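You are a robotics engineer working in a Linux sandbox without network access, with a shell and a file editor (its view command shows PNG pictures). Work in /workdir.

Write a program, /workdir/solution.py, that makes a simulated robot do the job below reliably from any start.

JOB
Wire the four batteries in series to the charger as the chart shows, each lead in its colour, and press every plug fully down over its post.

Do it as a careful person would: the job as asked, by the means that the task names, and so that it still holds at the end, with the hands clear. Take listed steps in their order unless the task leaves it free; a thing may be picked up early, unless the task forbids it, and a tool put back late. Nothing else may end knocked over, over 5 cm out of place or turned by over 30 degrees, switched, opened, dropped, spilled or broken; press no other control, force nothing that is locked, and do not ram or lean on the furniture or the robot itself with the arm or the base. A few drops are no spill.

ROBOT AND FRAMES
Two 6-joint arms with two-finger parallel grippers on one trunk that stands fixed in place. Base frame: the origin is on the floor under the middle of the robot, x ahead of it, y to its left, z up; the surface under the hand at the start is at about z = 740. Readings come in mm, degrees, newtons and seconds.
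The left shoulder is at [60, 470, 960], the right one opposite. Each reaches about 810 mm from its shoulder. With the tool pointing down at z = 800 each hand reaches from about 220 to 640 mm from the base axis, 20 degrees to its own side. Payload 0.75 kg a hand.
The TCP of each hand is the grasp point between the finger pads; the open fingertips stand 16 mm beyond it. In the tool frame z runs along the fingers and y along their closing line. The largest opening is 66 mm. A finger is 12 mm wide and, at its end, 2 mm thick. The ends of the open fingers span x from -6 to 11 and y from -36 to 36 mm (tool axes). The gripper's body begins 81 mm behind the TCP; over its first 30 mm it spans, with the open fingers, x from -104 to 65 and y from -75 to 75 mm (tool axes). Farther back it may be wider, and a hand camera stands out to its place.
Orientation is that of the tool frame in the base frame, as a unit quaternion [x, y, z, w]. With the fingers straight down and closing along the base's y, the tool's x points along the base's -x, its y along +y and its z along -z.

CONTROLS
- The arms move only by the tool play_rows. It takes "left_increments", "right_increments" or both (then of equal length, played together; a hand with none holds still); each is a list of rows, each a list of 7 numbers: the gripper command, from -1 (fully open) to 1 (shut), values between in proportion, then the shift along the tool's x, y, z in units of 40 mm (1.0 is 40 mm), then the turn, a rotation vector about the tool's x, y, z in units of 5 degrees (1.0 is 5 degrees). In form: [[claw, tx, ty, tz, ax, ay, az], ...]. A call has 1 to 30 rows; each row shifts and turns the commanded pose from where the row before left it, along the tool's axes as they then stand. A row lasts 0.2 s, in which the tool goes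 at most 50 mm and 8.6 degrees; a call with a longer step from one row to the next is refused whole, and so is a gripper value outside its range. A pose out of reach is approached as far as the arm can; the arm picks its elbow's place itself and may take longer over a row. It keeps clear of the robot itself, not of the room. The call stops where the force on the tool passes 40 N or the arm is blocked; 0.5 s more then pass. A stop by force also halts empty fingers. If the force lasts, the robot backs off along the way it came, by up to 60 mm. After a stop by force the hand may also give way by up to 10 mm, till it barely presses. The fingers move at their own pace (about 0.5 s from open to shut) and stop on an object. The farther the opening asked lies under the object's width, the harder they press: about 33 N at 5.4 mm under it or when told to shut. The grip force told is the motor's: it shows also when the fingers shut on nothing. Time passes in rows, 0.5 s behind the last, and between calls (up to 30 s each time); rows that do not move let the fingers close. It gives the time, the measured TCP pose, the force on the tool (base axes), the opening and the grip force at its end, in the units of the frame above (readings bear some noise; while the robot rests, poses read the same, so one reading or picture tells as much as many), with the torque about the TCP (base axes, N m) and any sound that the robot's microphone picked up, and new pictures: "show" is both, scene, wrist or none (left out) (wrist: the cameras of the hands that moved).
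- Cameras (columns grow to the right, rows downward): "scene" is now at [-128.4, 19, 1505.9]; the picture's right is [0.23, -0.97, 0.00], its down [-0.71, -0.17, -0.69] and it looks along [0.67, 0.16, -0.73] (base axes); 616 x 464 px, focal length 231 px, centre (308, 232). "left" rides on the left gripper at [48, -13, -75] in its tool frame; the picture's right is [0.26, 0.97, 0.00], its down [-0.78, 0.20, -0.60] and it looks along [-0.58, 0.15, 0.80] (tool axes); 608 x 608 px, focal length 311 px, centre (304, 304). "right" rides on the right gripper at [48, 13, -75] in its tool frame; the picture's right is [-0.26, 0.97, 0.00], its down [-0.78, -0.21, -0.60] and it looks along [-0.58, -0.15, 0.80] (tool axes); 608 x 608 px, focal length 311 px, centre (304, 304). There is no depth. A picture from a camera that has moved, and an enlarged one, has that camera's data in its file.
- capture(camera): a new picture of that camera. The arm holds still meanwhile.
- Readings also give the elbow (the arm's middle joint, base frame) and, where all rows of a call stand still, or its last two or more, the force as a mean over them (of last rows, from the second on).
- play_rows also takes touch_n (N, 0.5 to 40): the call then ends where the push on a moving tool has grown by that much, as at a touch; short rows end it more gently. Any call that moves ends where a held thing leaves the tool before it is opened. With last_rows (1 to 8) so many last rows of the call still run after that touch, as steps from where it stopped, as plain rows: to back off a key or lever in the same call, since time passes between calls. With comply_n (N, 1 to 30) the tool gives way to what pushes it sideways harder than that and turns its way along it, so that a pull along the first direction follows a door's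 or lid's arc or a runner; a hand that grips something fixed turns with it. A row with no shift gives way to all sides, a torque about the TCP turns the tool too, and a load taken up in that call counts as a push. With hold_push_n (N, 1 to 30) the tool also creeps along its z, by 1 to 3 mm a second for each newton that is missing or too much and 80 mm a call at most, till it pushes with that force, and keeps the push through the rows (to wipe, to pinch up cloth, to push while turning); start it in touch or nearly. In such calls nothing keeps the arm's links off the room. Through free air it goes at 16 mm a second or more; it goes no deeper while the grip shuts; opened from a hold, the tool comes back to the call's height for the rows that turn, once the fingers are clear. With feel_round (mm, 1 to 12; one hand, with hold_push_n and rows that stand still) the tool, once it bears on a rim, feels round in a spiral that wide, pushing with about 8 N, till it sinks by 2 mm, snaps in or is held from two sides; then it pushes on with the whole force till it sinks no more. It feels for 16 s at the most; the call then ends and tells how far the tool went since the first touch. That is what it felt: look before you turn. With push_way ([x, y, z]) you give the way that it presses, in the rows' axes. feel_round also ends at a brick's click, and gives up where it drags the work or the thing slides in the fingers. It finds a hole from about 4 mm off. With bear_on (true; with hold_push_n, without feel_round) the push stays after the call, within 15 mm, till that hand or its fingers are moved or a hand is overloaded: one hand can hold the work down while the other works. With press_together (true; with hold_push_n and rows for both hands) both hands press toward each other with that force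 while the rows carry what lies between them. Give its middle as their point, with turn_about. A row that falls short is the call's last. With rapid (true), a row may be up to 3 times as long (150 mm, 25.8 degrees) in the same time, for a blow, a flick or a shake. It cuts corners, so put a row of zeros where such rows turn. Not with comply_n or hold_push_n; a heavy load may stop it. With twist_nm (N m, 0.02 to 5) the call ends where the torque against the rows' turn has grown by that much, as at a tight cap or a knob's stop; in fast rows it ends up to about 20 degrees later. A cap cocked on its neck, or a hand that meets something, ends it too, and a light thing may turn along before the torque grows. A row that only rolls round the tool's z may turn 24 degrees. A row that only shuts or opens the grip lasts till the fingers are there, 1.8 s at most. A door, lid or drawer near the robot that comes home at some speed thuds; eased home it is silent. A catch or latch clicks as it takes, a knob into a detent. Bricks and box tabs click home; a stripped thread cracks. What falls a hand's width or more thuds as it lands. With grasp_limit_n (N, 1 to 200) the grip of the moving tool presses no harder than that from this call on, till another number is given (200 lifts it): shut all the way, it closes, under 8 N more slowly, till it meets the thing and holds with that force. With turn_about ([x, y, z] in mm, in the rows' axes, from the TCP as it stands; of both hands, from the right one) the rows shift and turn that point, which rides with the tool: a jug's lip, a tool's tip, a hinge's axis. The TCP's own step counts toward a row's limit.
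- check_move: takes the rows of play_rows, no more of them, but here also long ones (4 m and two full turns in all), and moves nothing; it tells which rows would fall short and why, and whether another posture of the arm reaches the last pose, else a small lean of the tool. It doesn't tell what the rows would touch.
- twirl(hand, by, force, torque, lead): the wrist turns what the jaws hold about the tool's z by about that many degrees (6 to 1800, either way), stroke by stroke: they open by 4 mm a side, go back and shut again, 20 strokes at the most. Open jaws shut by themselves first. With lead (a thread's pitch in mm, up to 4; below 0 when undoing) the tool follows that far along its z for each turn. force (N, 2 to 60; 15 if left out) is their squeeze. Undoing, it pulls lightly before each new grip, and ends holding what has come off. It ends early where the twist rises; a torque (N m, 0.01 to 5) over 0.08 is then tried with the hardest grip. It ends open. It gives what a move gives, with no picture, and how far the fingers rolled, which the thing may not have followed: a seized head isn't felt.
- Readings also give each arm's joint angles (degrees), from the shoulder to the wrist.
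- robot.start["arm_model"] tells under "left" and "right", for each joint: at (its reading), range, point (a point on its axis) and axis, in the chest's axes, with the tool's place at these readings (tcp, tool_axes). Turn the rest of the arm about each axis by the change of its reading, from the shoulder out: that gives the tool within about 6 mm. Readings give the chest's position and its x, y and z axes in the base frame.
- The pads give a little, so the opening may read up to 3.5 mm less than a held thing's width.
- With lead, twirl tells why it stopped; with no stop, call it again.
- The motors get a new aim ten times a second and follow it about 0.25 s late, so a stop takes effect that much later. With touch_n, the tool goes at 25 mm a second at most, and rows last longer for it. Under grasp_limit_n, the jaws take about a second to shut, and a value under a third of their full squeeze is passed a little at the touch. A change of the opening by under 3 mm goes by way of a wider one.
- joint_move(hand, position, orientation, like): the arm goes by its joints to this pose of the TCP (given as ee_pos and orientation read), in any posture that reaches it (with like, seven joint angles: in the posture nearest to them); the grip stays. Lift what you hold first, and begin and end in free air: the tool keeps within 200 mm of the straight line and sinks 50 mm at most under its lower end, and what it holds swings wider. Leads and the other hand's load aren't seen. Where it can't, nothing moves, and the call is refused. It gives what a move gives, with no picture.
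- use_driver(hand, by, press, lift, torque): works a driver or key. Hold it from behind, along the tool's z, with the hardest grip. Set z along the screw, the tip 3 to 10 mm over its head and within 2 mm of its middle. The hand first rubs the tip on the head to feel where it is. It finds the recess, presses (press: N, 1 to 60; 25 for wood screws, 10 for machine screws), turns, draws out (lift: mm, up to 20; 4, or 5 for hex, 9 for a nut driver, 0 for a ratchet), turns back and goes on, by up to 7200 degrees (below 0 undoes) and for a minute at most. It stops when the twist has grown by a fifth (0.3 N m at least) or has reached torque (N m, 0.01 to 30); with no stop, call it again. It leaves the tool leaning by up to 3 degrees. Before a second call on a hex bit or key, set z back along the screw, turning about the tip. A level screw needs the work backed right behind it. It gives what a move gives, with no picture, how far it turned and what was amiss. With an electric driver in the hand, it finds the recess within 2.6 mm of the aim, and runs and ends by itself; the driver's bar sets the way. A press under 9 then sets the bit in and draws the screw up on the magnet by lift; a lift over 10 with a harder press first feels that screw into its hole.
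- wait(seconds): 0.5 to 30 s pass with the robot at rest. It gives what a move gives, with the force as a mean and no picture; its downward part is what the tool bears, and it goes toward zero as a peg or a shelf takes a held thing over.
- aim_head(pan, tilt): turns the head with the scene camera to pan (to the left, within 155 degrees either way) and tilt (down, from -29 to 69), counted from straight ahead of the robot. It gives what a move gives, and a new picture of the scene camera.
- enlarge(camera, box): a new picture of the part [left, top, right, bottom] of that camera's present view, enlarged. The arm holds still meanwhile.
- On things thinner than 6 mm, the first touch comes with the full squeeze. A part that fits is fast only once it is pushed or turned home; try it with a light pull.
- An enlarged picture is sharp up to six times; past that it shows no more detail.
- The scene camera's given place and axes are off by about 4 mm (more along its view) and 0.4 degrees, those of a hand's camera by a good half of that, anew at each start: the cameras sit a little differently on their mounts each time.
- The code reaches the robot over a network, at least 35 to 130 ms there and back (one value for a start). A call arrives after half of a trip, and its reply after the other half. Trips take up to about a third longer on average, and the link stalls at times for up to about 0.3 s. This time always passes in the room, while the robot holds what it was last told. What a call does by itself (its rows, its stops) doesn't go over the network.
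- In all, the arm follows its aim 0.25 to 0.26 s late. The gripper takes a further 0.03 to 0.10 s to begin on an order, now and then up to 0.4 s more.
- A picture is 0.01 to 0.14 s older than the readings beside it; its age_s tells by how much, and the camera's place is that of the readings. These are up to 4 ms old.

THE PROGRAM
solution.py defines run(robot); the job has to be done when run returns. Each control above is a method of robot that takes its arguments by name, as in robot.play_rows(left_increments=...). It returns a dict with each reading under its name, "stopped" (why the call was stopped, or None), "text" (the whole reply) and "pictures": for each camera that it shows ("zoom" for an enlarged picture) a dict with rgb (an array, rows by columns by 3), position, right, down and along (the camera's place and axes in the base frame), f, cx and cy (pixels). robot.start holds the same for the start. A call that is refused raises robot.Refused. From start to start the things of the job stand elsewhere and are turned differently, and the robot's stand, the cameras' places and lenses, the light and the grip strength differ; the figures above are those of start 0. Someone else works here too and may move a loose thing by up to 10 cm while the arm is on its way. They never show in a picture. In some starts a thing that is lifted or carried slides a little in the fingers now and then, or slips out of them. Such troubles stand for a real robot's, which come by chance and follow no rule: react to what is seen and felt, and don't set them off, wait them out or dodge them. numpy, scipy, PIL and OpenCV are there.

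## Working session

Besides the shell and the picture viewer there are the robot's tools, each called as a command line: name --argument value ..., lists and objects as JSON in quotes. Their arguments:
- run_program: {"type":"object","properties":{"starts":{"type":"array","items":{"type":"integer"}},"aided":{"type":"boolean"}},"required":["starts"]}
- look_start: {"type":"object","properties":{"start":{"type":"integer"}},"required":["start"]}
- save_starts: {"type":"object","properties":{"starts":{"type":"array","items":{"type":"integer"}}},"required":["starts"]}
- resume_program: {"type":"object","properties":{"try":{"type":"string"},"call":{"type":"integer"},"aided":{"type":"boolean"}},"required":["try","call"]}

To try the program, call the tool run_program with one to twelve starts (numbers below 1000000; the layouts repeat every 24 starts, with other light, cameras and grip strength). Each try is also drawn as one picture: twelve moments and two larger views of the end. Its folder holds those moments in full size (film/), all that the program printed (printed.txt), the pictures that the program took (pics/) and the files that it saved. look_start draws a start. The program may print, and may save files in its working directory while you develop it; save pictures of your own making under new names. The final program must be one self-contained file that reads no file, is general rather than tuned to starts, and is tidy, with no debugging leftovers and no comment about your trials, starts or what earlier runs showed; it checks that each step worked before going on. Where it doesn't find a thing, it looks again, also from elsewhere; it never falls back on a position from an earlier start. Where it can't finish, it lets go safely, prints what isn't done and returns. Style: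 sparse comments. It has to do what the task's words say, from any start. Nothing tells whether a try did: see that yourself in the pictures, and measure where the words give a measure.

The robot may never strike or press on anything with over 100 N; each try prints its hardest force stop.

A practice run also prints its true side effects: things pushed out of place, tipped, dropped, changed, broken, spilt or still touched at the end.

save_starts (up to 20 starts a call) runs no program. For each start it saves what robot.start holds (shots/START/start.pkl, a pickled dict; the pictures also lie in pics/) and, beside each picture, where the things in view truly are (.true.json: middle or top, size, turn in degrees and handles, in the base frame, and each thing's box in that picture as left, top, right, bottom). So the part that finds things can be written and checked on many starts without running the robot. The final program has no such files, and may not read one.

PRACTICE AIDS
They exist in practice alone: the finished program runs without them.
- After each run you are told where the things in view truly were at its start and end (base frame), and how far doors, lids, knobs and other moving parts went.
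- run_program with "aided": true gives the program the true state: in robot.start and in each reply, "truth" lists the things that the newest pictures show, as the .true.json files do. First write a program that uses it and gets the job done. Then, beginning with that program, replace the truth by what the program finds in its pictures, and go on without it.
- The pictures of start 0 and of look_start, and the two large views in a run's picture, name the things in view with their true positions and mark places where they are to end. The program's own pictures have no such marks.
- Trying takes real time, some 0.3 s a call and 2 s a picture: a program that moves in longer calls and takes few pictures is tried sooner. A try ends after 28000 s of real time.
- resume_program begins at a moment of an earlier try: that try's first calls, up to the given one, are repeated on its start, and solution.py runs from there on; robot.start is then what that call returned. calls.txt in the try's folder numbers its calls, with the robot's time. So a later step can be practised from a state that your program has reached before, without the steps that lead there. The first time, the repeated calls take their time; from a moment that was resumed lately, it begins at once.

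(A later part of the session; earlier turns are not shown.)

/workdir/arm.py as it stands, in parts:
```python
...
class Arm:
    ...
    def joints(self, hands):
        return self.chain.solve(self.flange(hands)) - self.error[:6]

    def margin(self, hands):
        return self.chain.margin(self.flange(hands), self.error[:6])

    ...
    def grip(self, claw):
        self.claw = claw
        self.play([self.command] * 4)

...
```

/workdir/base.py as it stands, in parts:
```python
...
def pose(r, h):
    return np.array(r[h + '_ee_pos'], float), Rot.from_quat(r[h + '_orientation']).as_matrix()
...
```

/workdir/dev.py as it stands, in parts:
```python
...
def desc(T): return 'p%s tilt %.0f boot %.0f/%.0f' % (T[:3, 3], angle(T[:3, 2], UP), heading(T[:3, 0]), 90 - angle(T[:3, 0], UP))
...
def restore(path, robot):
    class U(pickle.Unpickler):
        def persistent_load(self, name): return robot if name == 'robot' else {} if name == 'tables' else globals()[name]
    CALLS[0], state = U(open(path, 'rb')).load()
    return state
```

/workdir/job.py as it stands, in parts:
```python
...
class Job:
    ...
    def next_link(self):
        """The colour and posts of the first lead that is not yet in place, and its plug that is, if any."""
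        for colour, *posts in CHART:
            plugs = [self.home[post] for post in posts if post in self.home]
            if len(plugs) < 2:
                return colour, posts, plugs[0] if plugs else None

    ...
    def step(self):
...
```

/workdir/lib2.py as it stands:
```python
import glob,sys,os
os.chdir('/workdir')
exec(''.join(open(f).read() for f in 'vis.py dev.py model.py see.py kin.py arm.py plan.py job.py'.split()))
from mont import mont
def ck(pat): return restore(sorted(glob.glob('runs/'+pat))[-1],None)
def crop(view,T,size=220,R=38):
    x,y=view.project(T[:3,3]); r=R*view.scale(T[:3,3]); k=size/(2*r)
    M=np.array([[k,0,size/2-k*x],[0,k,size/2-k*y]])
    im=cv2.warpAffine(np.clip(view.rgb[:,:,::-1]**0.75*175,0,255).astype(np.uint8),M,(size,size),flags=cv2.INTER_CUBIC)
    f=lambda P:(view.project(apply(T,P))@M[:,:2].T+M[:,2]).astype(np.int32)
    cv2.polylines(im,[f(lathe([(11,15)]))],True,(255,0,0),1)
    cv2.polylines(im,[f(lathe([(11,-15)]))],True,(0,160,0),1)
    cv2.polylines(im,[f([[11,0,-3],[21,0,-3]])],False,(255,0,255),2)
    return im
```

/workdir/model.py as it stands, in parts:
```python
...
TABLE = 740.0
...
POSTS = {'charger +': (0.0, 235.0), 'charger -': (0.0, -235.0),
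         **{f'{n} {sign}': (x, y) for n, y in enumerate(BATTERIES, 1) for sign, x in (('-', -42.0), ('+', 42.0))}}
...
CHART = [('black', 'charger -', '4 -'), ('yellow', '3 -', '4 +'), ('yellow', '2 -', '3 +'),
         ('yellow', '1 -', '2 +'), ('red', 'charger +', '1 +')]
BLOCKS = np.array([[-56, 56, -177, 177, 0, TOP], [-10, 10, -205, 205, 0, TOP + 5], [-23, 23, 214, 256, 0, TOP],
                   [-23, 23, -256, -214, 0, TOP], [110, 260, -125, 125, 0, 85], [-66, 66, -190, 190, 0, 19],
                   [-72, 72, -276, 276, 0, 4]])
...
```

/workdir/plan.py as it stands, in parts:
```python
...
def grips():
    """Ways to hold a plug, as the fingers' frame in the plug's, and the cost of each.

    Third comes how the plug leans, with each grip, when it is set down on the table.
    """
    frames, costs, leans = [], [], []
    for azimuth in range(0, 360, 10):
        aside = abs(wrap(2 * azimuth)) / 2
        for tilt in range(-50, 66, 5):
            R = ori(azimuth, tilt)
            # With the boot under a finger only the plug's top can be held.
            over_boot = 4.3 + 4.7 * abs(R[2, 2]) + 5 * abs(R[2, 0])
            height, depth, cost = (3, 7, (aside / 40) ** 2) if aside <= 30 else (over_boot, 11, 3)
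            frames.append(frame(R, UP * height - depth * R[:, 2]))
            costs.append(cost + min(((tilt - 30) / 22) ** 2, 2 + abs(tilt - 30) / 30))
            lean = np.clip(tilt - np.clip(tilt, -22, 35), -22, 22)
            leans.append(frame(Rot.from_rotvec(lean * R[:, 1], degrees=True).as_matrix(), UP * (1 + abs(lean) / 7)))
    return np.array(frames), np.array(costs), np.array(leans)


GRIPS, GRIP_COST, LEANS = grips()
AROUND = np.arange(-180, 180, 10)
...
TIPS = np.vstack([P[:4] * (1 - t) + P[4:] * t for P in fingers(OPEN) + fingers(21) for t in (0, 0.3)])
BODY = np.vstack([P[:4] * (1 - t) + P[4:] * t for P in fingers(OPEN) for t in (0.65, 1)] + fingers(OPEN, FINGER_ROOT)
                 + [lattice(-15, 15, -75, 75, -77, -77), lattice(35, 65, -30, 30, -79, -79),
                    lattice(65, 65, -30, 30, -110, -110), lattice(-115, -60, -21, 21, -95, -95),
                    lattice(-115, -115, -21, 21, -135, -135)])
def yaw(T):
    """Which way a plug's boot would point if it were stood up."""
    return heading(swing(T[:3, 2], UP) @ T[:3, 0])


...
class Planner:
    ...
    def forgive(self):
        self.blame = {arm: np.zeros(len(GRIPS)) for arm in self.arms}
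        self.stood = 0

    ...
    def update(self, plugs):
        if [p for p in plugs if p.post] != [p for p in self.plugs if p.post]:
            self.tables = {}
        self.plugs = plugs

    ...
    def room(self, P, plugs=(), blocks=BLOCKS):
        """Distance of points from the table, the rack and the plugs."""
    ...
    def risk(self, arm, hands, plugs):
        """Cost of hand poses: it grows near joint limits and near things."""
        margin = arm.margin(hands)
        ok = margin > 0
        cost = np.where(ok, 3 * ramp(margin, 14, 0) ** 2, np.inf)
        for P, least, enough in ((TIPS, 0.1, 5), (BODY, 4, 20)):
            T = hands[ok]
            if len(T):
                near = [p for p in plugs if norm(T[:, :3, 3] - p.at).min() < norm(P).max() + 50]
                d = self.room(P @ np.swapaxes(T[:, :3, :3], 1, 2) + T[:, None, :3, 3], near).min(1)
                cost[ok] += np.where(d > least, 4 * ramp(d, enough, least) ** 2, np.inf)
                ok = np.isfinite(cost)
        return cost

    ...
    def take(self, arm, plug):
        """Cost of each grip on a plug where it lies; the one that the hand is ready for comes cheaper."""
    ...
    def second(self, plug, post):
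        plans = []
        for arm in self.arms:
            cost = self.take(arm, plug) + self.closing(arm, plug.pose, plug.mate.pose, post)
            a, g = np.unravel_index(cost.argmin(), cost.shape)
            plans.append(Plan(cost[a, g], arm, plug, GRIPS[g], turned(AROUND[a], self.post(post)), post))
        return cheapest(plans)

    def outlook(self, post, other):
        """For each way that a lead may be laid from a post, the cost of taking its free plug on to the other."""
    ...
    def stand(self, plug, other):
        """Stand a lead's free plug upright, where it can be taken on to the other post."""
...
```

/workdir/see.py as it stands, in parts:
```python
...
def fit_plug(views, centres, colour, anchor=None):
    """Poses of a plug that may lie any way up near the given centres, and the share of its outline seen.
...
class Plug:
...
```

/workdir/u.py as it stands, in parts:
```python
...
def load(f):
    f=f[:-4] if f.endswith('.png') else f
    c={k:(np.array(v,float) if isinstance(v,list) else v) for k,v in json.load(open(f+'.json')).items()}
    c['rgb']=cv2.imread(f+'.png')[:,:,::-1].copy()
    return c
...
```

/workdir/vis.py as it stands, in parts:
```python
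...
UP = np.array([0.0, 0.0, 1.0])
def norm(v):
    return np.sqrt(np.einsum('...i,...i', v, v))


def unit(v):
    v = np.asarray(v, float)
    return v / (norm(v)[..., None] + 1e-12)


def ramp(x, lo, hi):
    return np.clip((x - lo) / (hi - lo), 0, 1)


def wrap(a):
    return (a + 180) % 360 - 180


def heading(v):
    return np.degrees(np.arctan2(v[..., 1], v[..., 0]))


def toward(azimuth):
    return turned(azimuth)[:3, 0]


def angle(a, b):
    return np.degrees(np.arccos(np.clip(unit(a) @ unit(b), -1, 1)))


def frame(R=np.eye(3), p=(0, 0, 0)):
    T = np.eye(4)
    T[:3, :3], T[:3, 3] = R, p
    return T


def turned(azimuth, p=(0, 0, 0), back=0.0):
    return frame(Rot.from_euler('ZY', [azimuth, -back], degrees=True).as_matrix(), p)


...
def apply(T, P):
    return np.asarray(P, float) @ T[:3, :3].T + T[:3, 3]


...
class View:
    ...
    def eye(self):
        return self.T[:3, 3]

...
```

View /workdir/runs/032_start50/film.png

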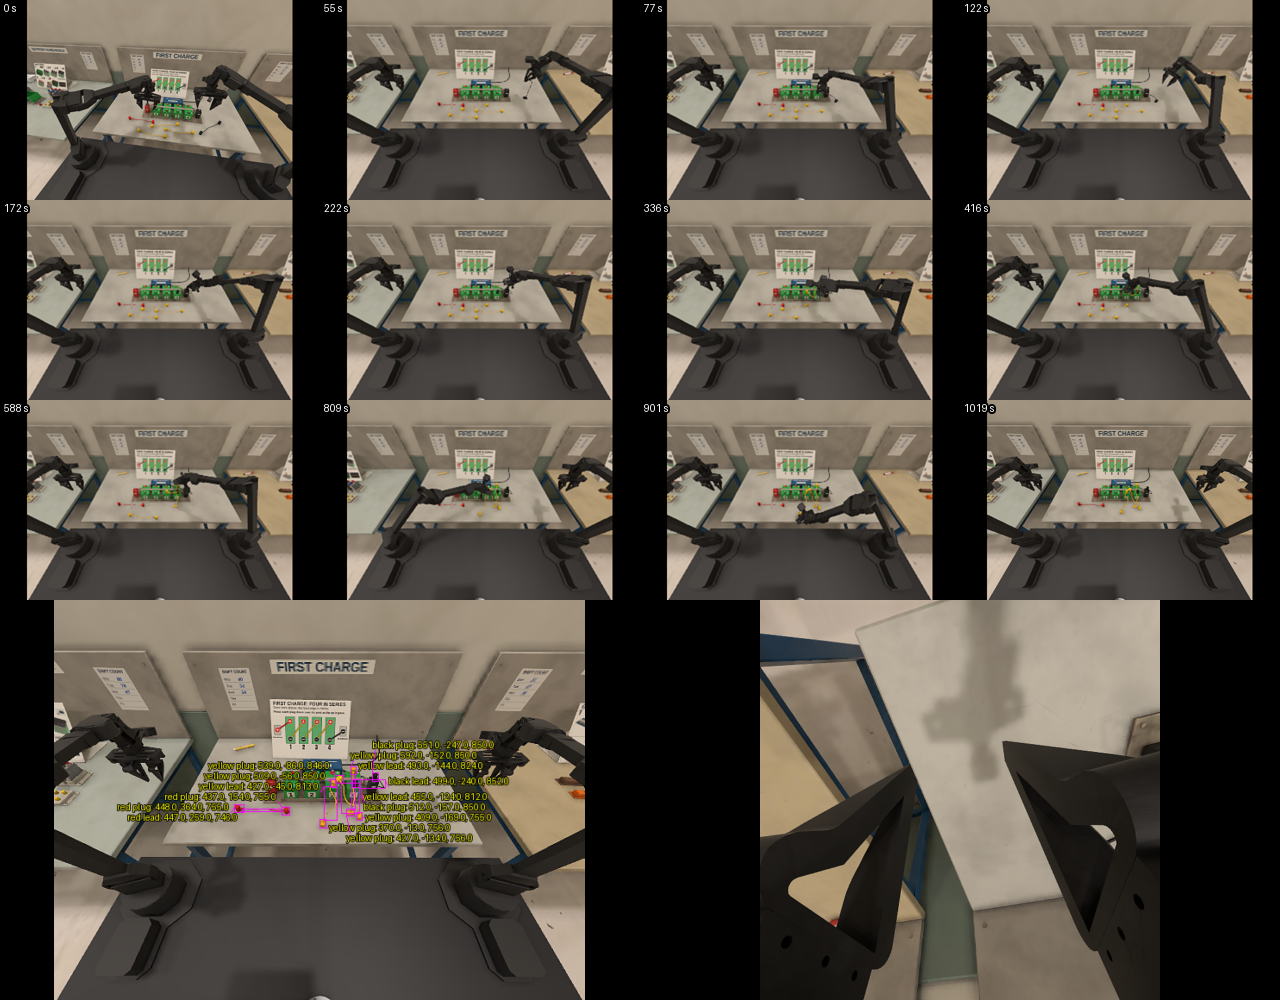

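```bash
cd /workdir && cat > t16.py <<'EOF'
exec(open('lib2.py').read())
for f in sorted(glob.glob('runs/02[67]*/ck_*step.pkl')+glob.glob('runs/032*/ck_*plan.pkl')):
    job=restore(f,None)[0]
    for p in job.plugs:
        if not p.post and p.anchor is not None:
            if '032' not in f: p.pose=fit_plug(*zip(*p.sights),p.colour,p.anchor)[0][0]
            a=heading(p.at-p.anchor)
            print(f[5:8],f[-13:-9],p.mate.post,'Aboot %.0f az %.0f D %.0f'%(yaw(p.mate.pose),a,norm((p.at-p.anchor)[:2])),'tilt %.0f top rel %.0f boot rel %.0f elev %.0f'%(angle(p.pose[:3,2],UP),wrap(heading(p.pose[:3,2])-a),wrap(heading(p.pose[:3,0])-a-180),90-angle(p.pose[:3,0],UP)))
c=job.arms[0].chain; print(c.shoulder,c.upper,c.fore,c.hand)
EOF
python3 t16.py; python3 - <<'EOF'
import pickle
s=pickle.load(open('/workdir/shots/0/start.pkl','rb'))
print(s['arm_model']['right'])
EOF
ls runs/032*/pics | wc -l; ls runs/032*/film
```

```text
026 0061 4 - Aboot -103 az -99 D 183 tilt 90 top rel 49 boot rel -42 elev 70
026 0090 4 - Aboot -94 az -99 D 183 tilt 90 top rel 48 boot rel -42 elev 71
026 0119 4 - Aboot -82 az -99 D 183 tilt 90 top rel 48 boot rel -43 elev 71
026 0149 4 - Aboot -77 az -99 D 183 tilt 90 top rel 47 boot rel -43 elev 72
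027 0049 4 - Aboot -100 az -99 D 185 tilt 90 top rel 49 boot rel -41 elev 60
027 0150 3 - Aboot -143 az -131 D 161 tilt 90 top rel 70 boot rel -20 elev 1
027 0163 3 - Aboot -143 az -132 D 166 tilt 90 top rel 70 boot rel -20 elev 12
027 0261 2 - Aboot -129 az -123 D 188 tilt 90 top rel 55 boot rel -35 elev 38
027 0279 2 - Aboot -129 az -132 D 174 tilt 2 top rel -57 boot rel -4 elev 1
027 0382 1 - Aboot -150 az -153 D 183 tilt 90 top rel -10 boot rel 80 elev 83
027 0394 1 - Aboot -150 az -153 D 181 tilt 90 top rel -11 boot rel 79 elev 84
027 0442 1 - Aboot -151 az -152 D 166 tilt 90 top rel -11 boot rel 79 elev 83
027 0459 1 - Aboot -151 az -152 D 169 tilt 90 top rel -11 boot rel 79 elev 83
032 0050 4 - Aboot -102 az -98 D 185 tilt 90 top rel 51 boot rel -39 elev 67
032 0166 3 - Aboot -139 az -147 D 180 tilt 90 top rel -50 boot rel 39 elev 87
032 0275 3 - Aboot -129 az -133 D 184 tilt 90 top rel -48 boot rel 42 elev 58
032 0292 3 - Aboot -129 az -136 D 176 tilt 90 top rel -45 boot rel 45 elev 41
032 0320 3 - Aboot -129 az -136 D 170 tilt 90 top rel -69 boot rel 21 elev 65
032 0364 3 - Aboot -129 az -129 D 151 tilt 90 top rel -58 boot rel 30 elev 88
032 0439 3 - Aboot 147 az 161 D 181 tilt 90 top rel 57 boot rel -33 elev 18
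032 0466 3 - Aboot 147 az 161 D 166 tilt 90 top rel 33 boot rel -57 elev 54
[ 60.  470.1 959.9] 305.87479464643695 300.00369997718354 199.82652476585784
{'at': [50.67, 9.75, 0.0, 73.92, 0.08, 97.01, 50.38], 'range': [[-175.0, 175.0], [-104.0, 70.0], [0.0, 0.0], [2.0, 178.0], [-175.0, 175.0], [-105.0, 126.0], [-175.0, 175.0]], 'point': [[60.0, -470.0, -48.1], [60.0, -470.0, 0.0], [60.0, -470.0, 0.0], [129.4, -385.3, 285.6], [255.4, -231.5, 307.6], [318.4, -154.6, 318.6], [317.4, -155.5, 213.9]], 'axis': [[0.0, 0.0, 1.0], [-0.7736, 0.6337, 0.0], [0.0, 0.0, 0.0], [-0.7736, 0.6337, 0.0], [0.6299, 0.7688, 0.1101], [-0.7737, 0.6336, 0.0015], [-0.0088, -0.0084, -0.9999]], 'slides': [False, False, False, False, False, False, False], 'tcp': [316.7, -156.3, 118.9], 'tool_axes': [[-1.0, -0.0045, 0.008], [-0.0046, 1.0, -0.0084], [-0.008, -0.0084, -0.9999]]}
392
00_0s.png
01_55s.png
02_77s.png
03_122s.png
04_172s.png
05_222s.png
06_336s.png
07_416s.png
08_588s.png
09_809s.png
10_901s.png
11_1019s.png
```

```bash
cd /workdir && cat > t17.py <<'EOF'
exec(open('lib2.py').read())
def gd(g): return 'az%.0f/t%.0f'%(wrap(g//24*10),g%24*5-50)
for pat in sys.argv[1:]:
    job=ck(pat)[0]; pl=job.planner; pl.forgive()
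    colour,posts,anchor=job.next_link(); other=posts[posts[0]==anchor.post]; p=anchor.mate
    if '032' not in pat: p.pose=fit_plug(*zip(*p.sights),p.colour,p.anchor)[0][0]
    print(pat,desc(p.pose),'top %.0f'%heading(p.pose[:3,2]),'Aboot %.0f'%yaw(anchor.pose))
    o=pl.outlook(anchor.post,other); print('  outlook',' '.join('%d:%.1f'%(a,c) for a,c in zip(AROUND,o) if c<30))
    for arm in job.arms:
        t=pl.take(arm,p); hands=p.pose@GRIPS
        for g in np.argsort(t)[:7]:
            if t[g]<30: print('  ',arm.side,gd(g),'take %.1f grip %.1f margin %.0f'%(t[g],GRIP_COST[g],arm.margin(hands[g])),'tips %.1f body %.1f'%tuple(pl.room(apply(hands[g],P),[q for q in pl.plugs if q is not p]).min() for P in (TIPS,BODY)),arm.joints(hands[g]).round())
    print('  second %.1f stand %.1f'%(pl.second(p,other).cost,pl.stand(p,other).cost))
EOF
python3 t17.py '032*/ck_0166_plan*' '032*/ck_0275_plan*' '032*/ck_0439_plan*' '027*/ck_0382*' '027*/ck_0261*' '032*/ck_0050_plan*' 2>&1 | cut -c1-200
```

```text
032*/ck_0166_plan* p[ 365.1 -157.4  751. ] tilt 90 boot 72/87 top 163 Aboot -139
  outlook -180:3.5 -170:3.3 -160:3.2 -150:3.1 -140:3.1 -130:3.1 -120:4.6 120:9.7 130:8.0 140:5.8 150:4.6 160:4.3 170:3.8
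   right az0/t-40 take 8.9 grip 4.3 margin 10 tips 0.2 body 14.4 [ 69.  54.  95. -73.  56. 138.]
   right az0/t-35 take 12.7 grip 4.2 margin 3 tips 0.5 body 5.6 [ 71.  56.  95. -77.  60. 142.]
  second 8.9 stand 17.2
032*/ck_0275_plan* p[ 390.  -193.6  751. ] tilt 90 boot 88/58 top 178 Aboot -129
  outlook -180:3.5 -170:3.3 -160:3.2 -150:3.1 -140:3.1 -130:3.1 -120:4.6 120:9.7 130:8.1 140:5.9 150:4.7 160:4.3 170:3.9
   right az150/t50 take 6.9 grip 1.4 margin 14 tips 0.6 body 14.8 [ 58.  45. 109. -90.  34. -44.]
   right az140/t55 take 7.4 grip 4.3 margin 10 tips 0.9 body 18.2 [  55.   41.  115. -102.   24.  -30.]
   right az140/t50 take 7.5 grip 3.8 margin 9 tips 0.8 body 15.3 [  57.   42.  116. -110.   30.  -20.]
   right az150/t55 take 7.7 grip 1.9 margin 16 tips 0.5 body 19.4 [ 56.  44. 108. -80.  31. -56.]
   right az150/t60 take 8.9 grip 2.4 margin 15 tips 0.4 body 21.6 [ 54.  43. 106. -67.  29. -70.]
   right az140/t60 take 9.4 grip 4.9 margin 5 tips 1.0 body 20.5 [ 53.  40. 113. -88.  19. -46.]
   right az-30/t-40 take 9.6 grip 4.9 margin 17 tips 0.8 body 15.4 [  61.   48.  111. -103.   44.  151.]
  second 9.7 stand 11.9
032*/ck_0439_plan* p[344.3   0.  751. ] tilt 90 boot -52/18 top -142 Aboot 147
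  outlook -180:3.5 -170:3.3 -160:3.2 -150:3.1 -140:3.1 -130:3.1 -120:4.6 120:9.7 130:8.1 140:5.9 150:4.7 160:4.3 170:3.9
   left az-110/t60 take 7.9 grip 4.9 margin 1 tips 3.6 body 24.7 [-70.  74.  37.  24.  81.  64.]
   left az-110/t65 take 8.0 grip 5.5 margin 3 tips 3.8 body 26.9 [-68.  72.  40.  20.  77.  65.]
   left az70/t-50 take 10.7 grip 7.7 margin 1 tips 3.2 body 22.2 [ -72.   79.   31.   32.   88. -118.]
   left az80/t-50 take 11.1 grip 7.7 margin 8 tips 0.8 body 18.4 [ -73.   72.   46.   36.   76. -131.]
   left az80/t-45 take 11.9 grip 7.5 margin 5 tips 0.8 body 16.2 [ -74.   75.   42.   40.   80. -132.]
   left az80/t-40 take 13.3 grip 7.3 margin 1 tips 0.7 body 13.8 [ -75.   78.   37.   43.   85. -132.]
   right az-110/t60 take 7.1 grip 4.9 margin 3 tips 3.6 body 24.7 [  66.   51.   86.  -42.   19. -120.]
   right az-110/t65 take 7.3 grip 5.5 margin 6 tips 3.8 body 26.9 [  65.   52.   82.  -26.   25. -136.]
   right az-110/t55 take 7.3 grip 4.3 margin 1 tips 3.5 body 22.3 [ 67.  51.  90. -67.  16. -94.]
   right az-100/t65 take 10.0 grip 5.5 margin 2 tips 1.4 body 23.1 [  68.   54.   78.  -39.   35. -126.]
   right az70/t-45 take 10.2 grip 7.5 margin 2 tips 3.1 body 19.9 [  68.   52.   94. -118.   21.  138.]
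   right az70/t-50 take 10.2 grip 7.7 margin 3 tips 3.2 body 22.2 [ 67.  51.  92. -96.  17. 115.]
   right az80/t-50 take 10.7 grip 7.7 margin 12 tips 0.8 body 18.4 [ 71.  53.  88. -83.  26.  98.]
  second 12.4 stand 12.5
027*/ck_0382* p[347.   56.9 751.3] tilt 90 boot 107/83 top -163 Aboot -150
  outlook -180:4.3 -170:4.3 -160:4.5 -150:5.1 -140:5.9 -130:7.3 -120:8.9 90:7.3 100:6.7 110:6.6 120:6.5 130:6.5 140:6.3 150:5.7 160:5.0 170:4.5
   left az170/t65 take 8.3 grip 2.6 margin 2 tips 0.3 body 23.2 [-65.  58.  70.  27.  55.  78.]
   left az-10/t-45 take 8.4 grip 4.6 margin 11 tips 0.4 body 17.0 [ -71.   62.   71.   49.   61. -122.]
   left az-10/t-50 take 8.6 grip 4.7 margin 19 tips 0.2 body 19.1 [ -70.   60.   71.   44.   59. -117.]
   left az-10/t-40 take 9.7 grip 4.4 margin 3 tips 0.6 body 14.9 [ -73.   63.   71.   53.   64. -126.]
   right az-10/t-45 take 8.3 grip 4.6 margin 12 tips 0.4 body 17.0 [ 73.  63.  68. -71.  38. 108.]
   right az170/t65 take 8.4 grip 2.6 margin 2 tips 0.3 body 23.2 [  69.   64.   57.  -31.   43. -111.]
   right az-10/t-50 take 8.6 grip 4.7 margin 17 tips 0.2 body 19.1 [ 72.  63.  66. -60.  37.  97.]
   right az-10/t-40 take 9.4 grip 4.4 margin 4 tips 0.6 body 14.9 [ 75.  64.  70. -81.  40. 118.]
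  second 12.4 stand 14.1
027*/ck_0261* p[ 406.3 -111.3  749.5] tilt 90 boot 22/38 top -68 Aboot -129
  outlook -180:7.6 -170:6.4 -160:5.6 -150:5.0 -140:4.3 -130:3.8 -120:4.9 120:12.2 130:12.2 140:9.9 150:9.6 160:9.4 170:9.0
  second inf stand inf
032*/ck_0050_plan* p[ 490.1 -337.9  751. ] tilt 90 boot 43/67 top -47 Aboot -102
  outlook -180:0.8 -170:0.8 -160:0.9 -150:1.0 -140:1.2 -130:1.2 -120:1.1 -110:0.7 -100:0.4 -90:2.4 120:4.8 130:2.2 140:1.1 150:0.8 160:0.8 170:0.8
   right az20/t-35 take 13.3 grip 4.4 margin 3 tips 0.3 body 5.1 [   3.   77.   45.   32.  101. -136.]
  second 13.3 stand 14.9
```

```bash
cd /workdir && python3 - <<'EOF'
s=open('plan.py').read()
s=s.replace("height, depth, cost = (3, 7, (aside / 40) ** 2) if aside <= 30","height, depth, cost = (3, 7 + 3.5 * ramp(abs(tilt), 25, 40), (aside / 40) ** 2) if aside <= 30")
s=s.replace("((TIPS, 0.1, 5), (BODY, 4, 20))","((TIPS, 0.01, 3), (BODY, 4, 18))")
open('plan.py','w').write(s)
EOF
cat > t18.py <<'EOF'
exec(open('lib2.py').read())
job=ck('032*/ck_0006_plan*')[0]; pl=job.planner
for a in job.arms: a.local=np.eye(4)
def lying(anchor,a,D,top,roll):
    z=toward(top); c=-toward(a)*np.cos(np.radians(55))+UP*np.sin(np.radians(55)); x=unit(c-z*(c@z))
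    side=np.sign(np.cross(z,UP)@-toward(a)) or 1
    x=Rot.from_rotvec(z*roll*side,degrees=True).apply(x)
    return frame(np.column_stack([x,np.cross(z,x),z]),np.append((anchor+D*toward(a))[:2],TABLE+11))
home=[]
which=[int(x) for x in sys.argv[1].split(',')]
for k,(colour,post,other) in enumerate(CHART):
    for post,other in [(post,other),(other,post)]:
      if POSTS[post][0]<=0 and k in which:
        print('==',post,other)
        for a in (-100,-120,-140,-160,180,160,140,120,100):
            A=Plug(colour,turned(a,pl.post(post)),post); row=[]
            pl.update(home+[A])
            spot=np.append((A.at+170*toward(a))[:2],TABLE+15)
            if pl.room(spot + UP * 70, (), BLOCKS[:5]) < 45: continue
            for rel in (-75,-50,-25,0,25,50,75):
                cs=[]
                for roll in (-12,12,35) if rel else (-20,0,20):
                    B=Plug(colour,lying(A.at,a,170,a+rel,roll)); B.mate=A; A.mate=B
                    pl.update(home+[A,B]); p=pl.second(B,other)
                    cs.append('%s%2.0f%s'%(p.arm.side[0],p.cost,'-' if p.grip[2,0]>0 else ' ') if p.cost<30 else ' .. ')
                row.append(''.join(cs))
            print('%5d'%a,'|'.join(row),flush=True)
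    home+=[Plug(colour,turned(-140,pl.post(p)),p) for p in CHART[k][1:]]
EOF
(python3 t18.py 0,1 > a.txt & python3 t18.py 2,3,4 > b.txt; wait); cat a.txt b.txt
```

```text
== charger - 4 -
 -100  ..  .. r12 |r 7-r10-r12-|r 5-r 6-r 9-|r 5-r 4-r 5-|r 5-r 6-r 7-|r 7-r 9-r 9-|r14-r27 r22 
 -120 r 4 r 5 r 6 | ..  ..  .. |r 6-r 9-r12-|r 5-r 4-r 5-|r 5-r 6-r 7-|r 5-r 7-r 7-|r 5-r 8-r 8-
 -140 r 2 r 4 r 4 |r 3 r 7 r 5 | ..  ..  .. | ..  ..  .. |r 5-r 6-r 7-|r 5-r 7-r 7-|r 5-r 8-r 7-
 -160 r 2 r 4 r 4 |r 2 r 4 r 4 |r 2 r 5 r 4 |r10 r11 r15 | .. r12-r28 |r 6-r 8-r 7-|r 5-r 8-r 7-
  180 r 2 r 4 r 4 |r 2 r 4 r 4 |r 1 r 3 r 4 |r 1 r 1 r 2 | ..  .. r10 | ..  .. r27 |r 5-r 8-r 8-
  160 r 2 r 4 r 4 |r 2 r 4 r 4 |r 1 r 3 r 4 |r 1 r 1 r 1 |r 2 r 3 r 5 | .. r10 r11 |r29 r27 r13-
  140  ..  ..  .. |r 9 r10 r 9 |r 2 r 3 r 5 |r 2 r 1 r 1 |r 1 r 4 r 6 |r 2 r 5 r 6 |r11 r14 r16 
== 4 - charger -
 -100  .. r22 r15-| .. r15 r14 |r 5 r 6-r 8-|r 3 r 4 r 5-|r 4 r 4 r 4 |r 4 r 5 r 4 |r 8 r 6 r 6 
 -120 r 5-r 8-r 8-| ..  .. r25 | ..  .. r15 |r 4 r 3 r 2 |r 3 r 3 r 4 |r 3 r 4 r 4 |r 3 r 4 r 4 
 -140 r 5-r 8-r 8-|r 6-r 8-r 8-| .. r29 r26 |r17 r12 r10 |r 3 r 4 r 4 |r 3 r 4 r 4 |r 3 r 4 r 4 
 -160 r 5-r 8-r 8-|r 6-r 8-r 8-|r 5-r 7-r 8-|r29  ..  .. | ..  ..  .. |r 4 r 5 r 4 |r 3 r 4 r 4 
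  180 r 5-r 8-r 8-|r 5-r 7-r 7-|r 5-r 7-r 8-|r 6-r 5-r 6-|r 7- .. r12-| ..  ..  .. |r 3 r 5 r 5 
  160 r28 r25 r21 |r 7-r10-r10-|r 5-r 6-r 8-|r 5-r 5-r 5-|r 5-r 7-r 9-|r 7-r11-r11-| ..  .. r12 
  140  ..  ..  .. | ..  ..  .. |r30 r30 r24 |r 7-r 6-r 6-|r 5-r 6-r 8-|r 5-r 8-r 9-|r11-r10-r11-
  120  ..  ..  .. | ..  ..  .. | ..  ..  .. | ..  ..  .. | .. r12- .. |r 6-r 8-r 9-|r 5-r 8-r 9-
== 3 - 4 +
 -120 r 5-r 8-r 8-|r 6-r10-r 9-| ..  ..  .. |r 3 r 3 r 3 |r 3 r 5 r 5 |r 4 r 8 r 6 |r10 r 7 r 7 
 -140 r 5-r 8-r 8-|r 5-r 8-r 8-|r 5-r 9-r 8-| ..  ..  .. |r 3 r 7 r 6 |r 4 r 6 r 5 |r 4 r 5 r 5 
 -160 r 5-r 8-r 8-|r 6-r 8-r 8-|r 5-r 7-r 8-|r 6-r 5-r 6-| ..  ..  .. |r 4 r 8 r 5 |r 4 r 5 r 5 
  180  ..  .. r28 |r 7-r 9-r10-|r 5-r 7-r 8-|r 6-r 5-r 6-|r 6-r 8-r 9-| ..  ..  .. |r 5 r 7 r 6 
  160  ..  ..  .. | ..  ..  .. | ..  ..  .. |r 6-r 5-r 5-|r 5-r 8-r 9-|r 6-r 8-r 9-| ..  .. r14 
  140  ..  ..  .. | ..  ..  .. | ..  ..  .. | ..  ..  .. |r 8-r11- .. |r 5-r 8-r 9-|r 5-r 8-r 9-
  120  ..  ..  .. | ..  ..  .. | ..  ..  .. | ..  ..  .. | ..  ..  .. | ..  ..  .. |r 7 r 8 r 7 
== 2 - 3 +
 -120 r 5-r 9-r10-|r 6-r 8-r 9-| .. r11- .. |r10 r 9 r11 |r 5  .. r10 | ..  ..  .. | ..  ..  .. 
 -140 r 5-r 9-r10-|r 5-r 8-r 9-|r 5-r 6-r 8-| ..  ..  .. |r 4 r 6 r 8 |r 3 r 5 r 6 |r 3 r 6 r 6 
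 -160  .. l15 l15 |r 6-r 9-r10-|r 5-r 7-r 9-|r 5-r 5-r 5-|r 8- .. r13-|r 5 r14 r 8 |r 3 r 6 r 6 
  180  ..  ..  .. | .. l17 l16 |r 8- .. r13-|r 6-r 5-r 6-|r 5-r 7-r 9-|r 9-r14-r12-|r 5 r 7 r 9 
  160  ..  ..  .. | ..  ..  .. | ..  .. l18 | ..  ..  .. |r 6-r 9-r10-|r 6-r 8-r 9-|r12-r12-l15 
  140  ..  ..  .. | ..  ..  .. | ..  ..  .. | ..  ..  .. | ..  .. l15 | .. l15 l16 |r 6-r10-r10-
  120  .. l24 l29 | .. l21 l23 | ..  .. l20 | ..  ..  .. | ..  ..  .. | ..  ..  .. | ..  ..  .. 
== 1 - 2 +
 -120 l 3 l 5 l 5 |l 3 l 6 l 5 |r10-l14 r14-| ..  ..  .. |r 8  .. r12 | ..  ..  .. | ..  ..  .. 
 -140 l 7 l 7 l 7 |l 3 l 6 l 6 |l 2 l 4 l 6 |l 4 l 4 l 5 |r 7 r10 r12 |r 6 r 7 r 7 |r 6 r 7 r 7 
 -160  ..  .. l19 |l 5 l 9 l 9-|l10-l 9-l 9-|l 8-r 8-r 9-|l 2 l 5 l 7 |l 5 l 9 r10 |r 6 r 7 r 7 
  180  .. l11-l12-| ..  ..  .. |l10-l12-l12-|l12-l10-l 9-|r 9-r12-r10-|l 3 l 6 l 8 |l 3 l 7 l 8 
  160 l 7-l 8-l 7-|l13- ..  .. | ..  ..  .. |l11 l10 l11 |l10-l13-l16-|l 5 l11 l11 |l 3 l 7 l 8 
  140 l 7-l 8-l 7-|l 7-l 8-l 7-|l12-l12- .. | ..  ..  .. |l 5 l 7 l11 |l 3 l 7 l 8 |l 3 l 7 l 8 
  120 l 3 l 7 l 9 |l 4 l 7 l 8 |l 2 l 5 l 7 |l 2 l 2 l 3 | ..  .. l11 |l13- ..  .. |l 6-l 8-l 8-
  100 l 8 l 8 l11 |l 4 l 7 l 8 |l 2 l 5 l 7 |l 3 l 2 l 2 |l 3 l 4 l 5 | .. l10 l16 | .. l12-l12-
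== charger + 1 +
 -140 l11 l15 l14 |l 5 l 6 l 5 |l 4 l 6 l 5 |l 4 l 3 l 4 |l 5 l 6 l 8 | .. l17 l16 | ..  ..  .. 
 -160  ..  ..  .. | .. l11 l 9 |l 4 l 6 l 5 |l 4 l 3 l 4 |l 4 l 5 l 6 |l 4 l 6 l 6 |l 5 l 7 l 8 
  180 l 5-l 9-l 8-| ..  ..  .. | ..  .. l10 |l 4 l 3 l 4 |l 4 l 5 l 6 |l 4 l 6 l 6 |l 4 l 6 l 7 
  160 l 5-l 8-l 7-|l 7-l 8-l 7-| ..  ..  .. | ..  ..  .. |l 4 l 6 l 6 |l 4 l 6 l 6 |l 4 l 6 l 7 
  140 l 5-l 8-l 7-|l 5-l 7-l 7-|l 6-l 6-l 7-| ..  ..  .. | ..  ..  .. |l 5 l 6 l 6 |l 4 l 6 l 7 
  120 l 5-l 8-l 8-|l 5-l 7-l 7-|l 6-l 6-l 7-|l 7-l 5-l 5-|l10- .. l17-| ..  ..  .. |l 4 l 7 l 7 
  100 l 8 l12 l12 |l 6 l 8 l10 |l 4 l 7 l 8 |l 5 l 4 l 4 |l 4 l 5 l 5 |l 5 l 9 l 7 | ..  ..  .. 
```

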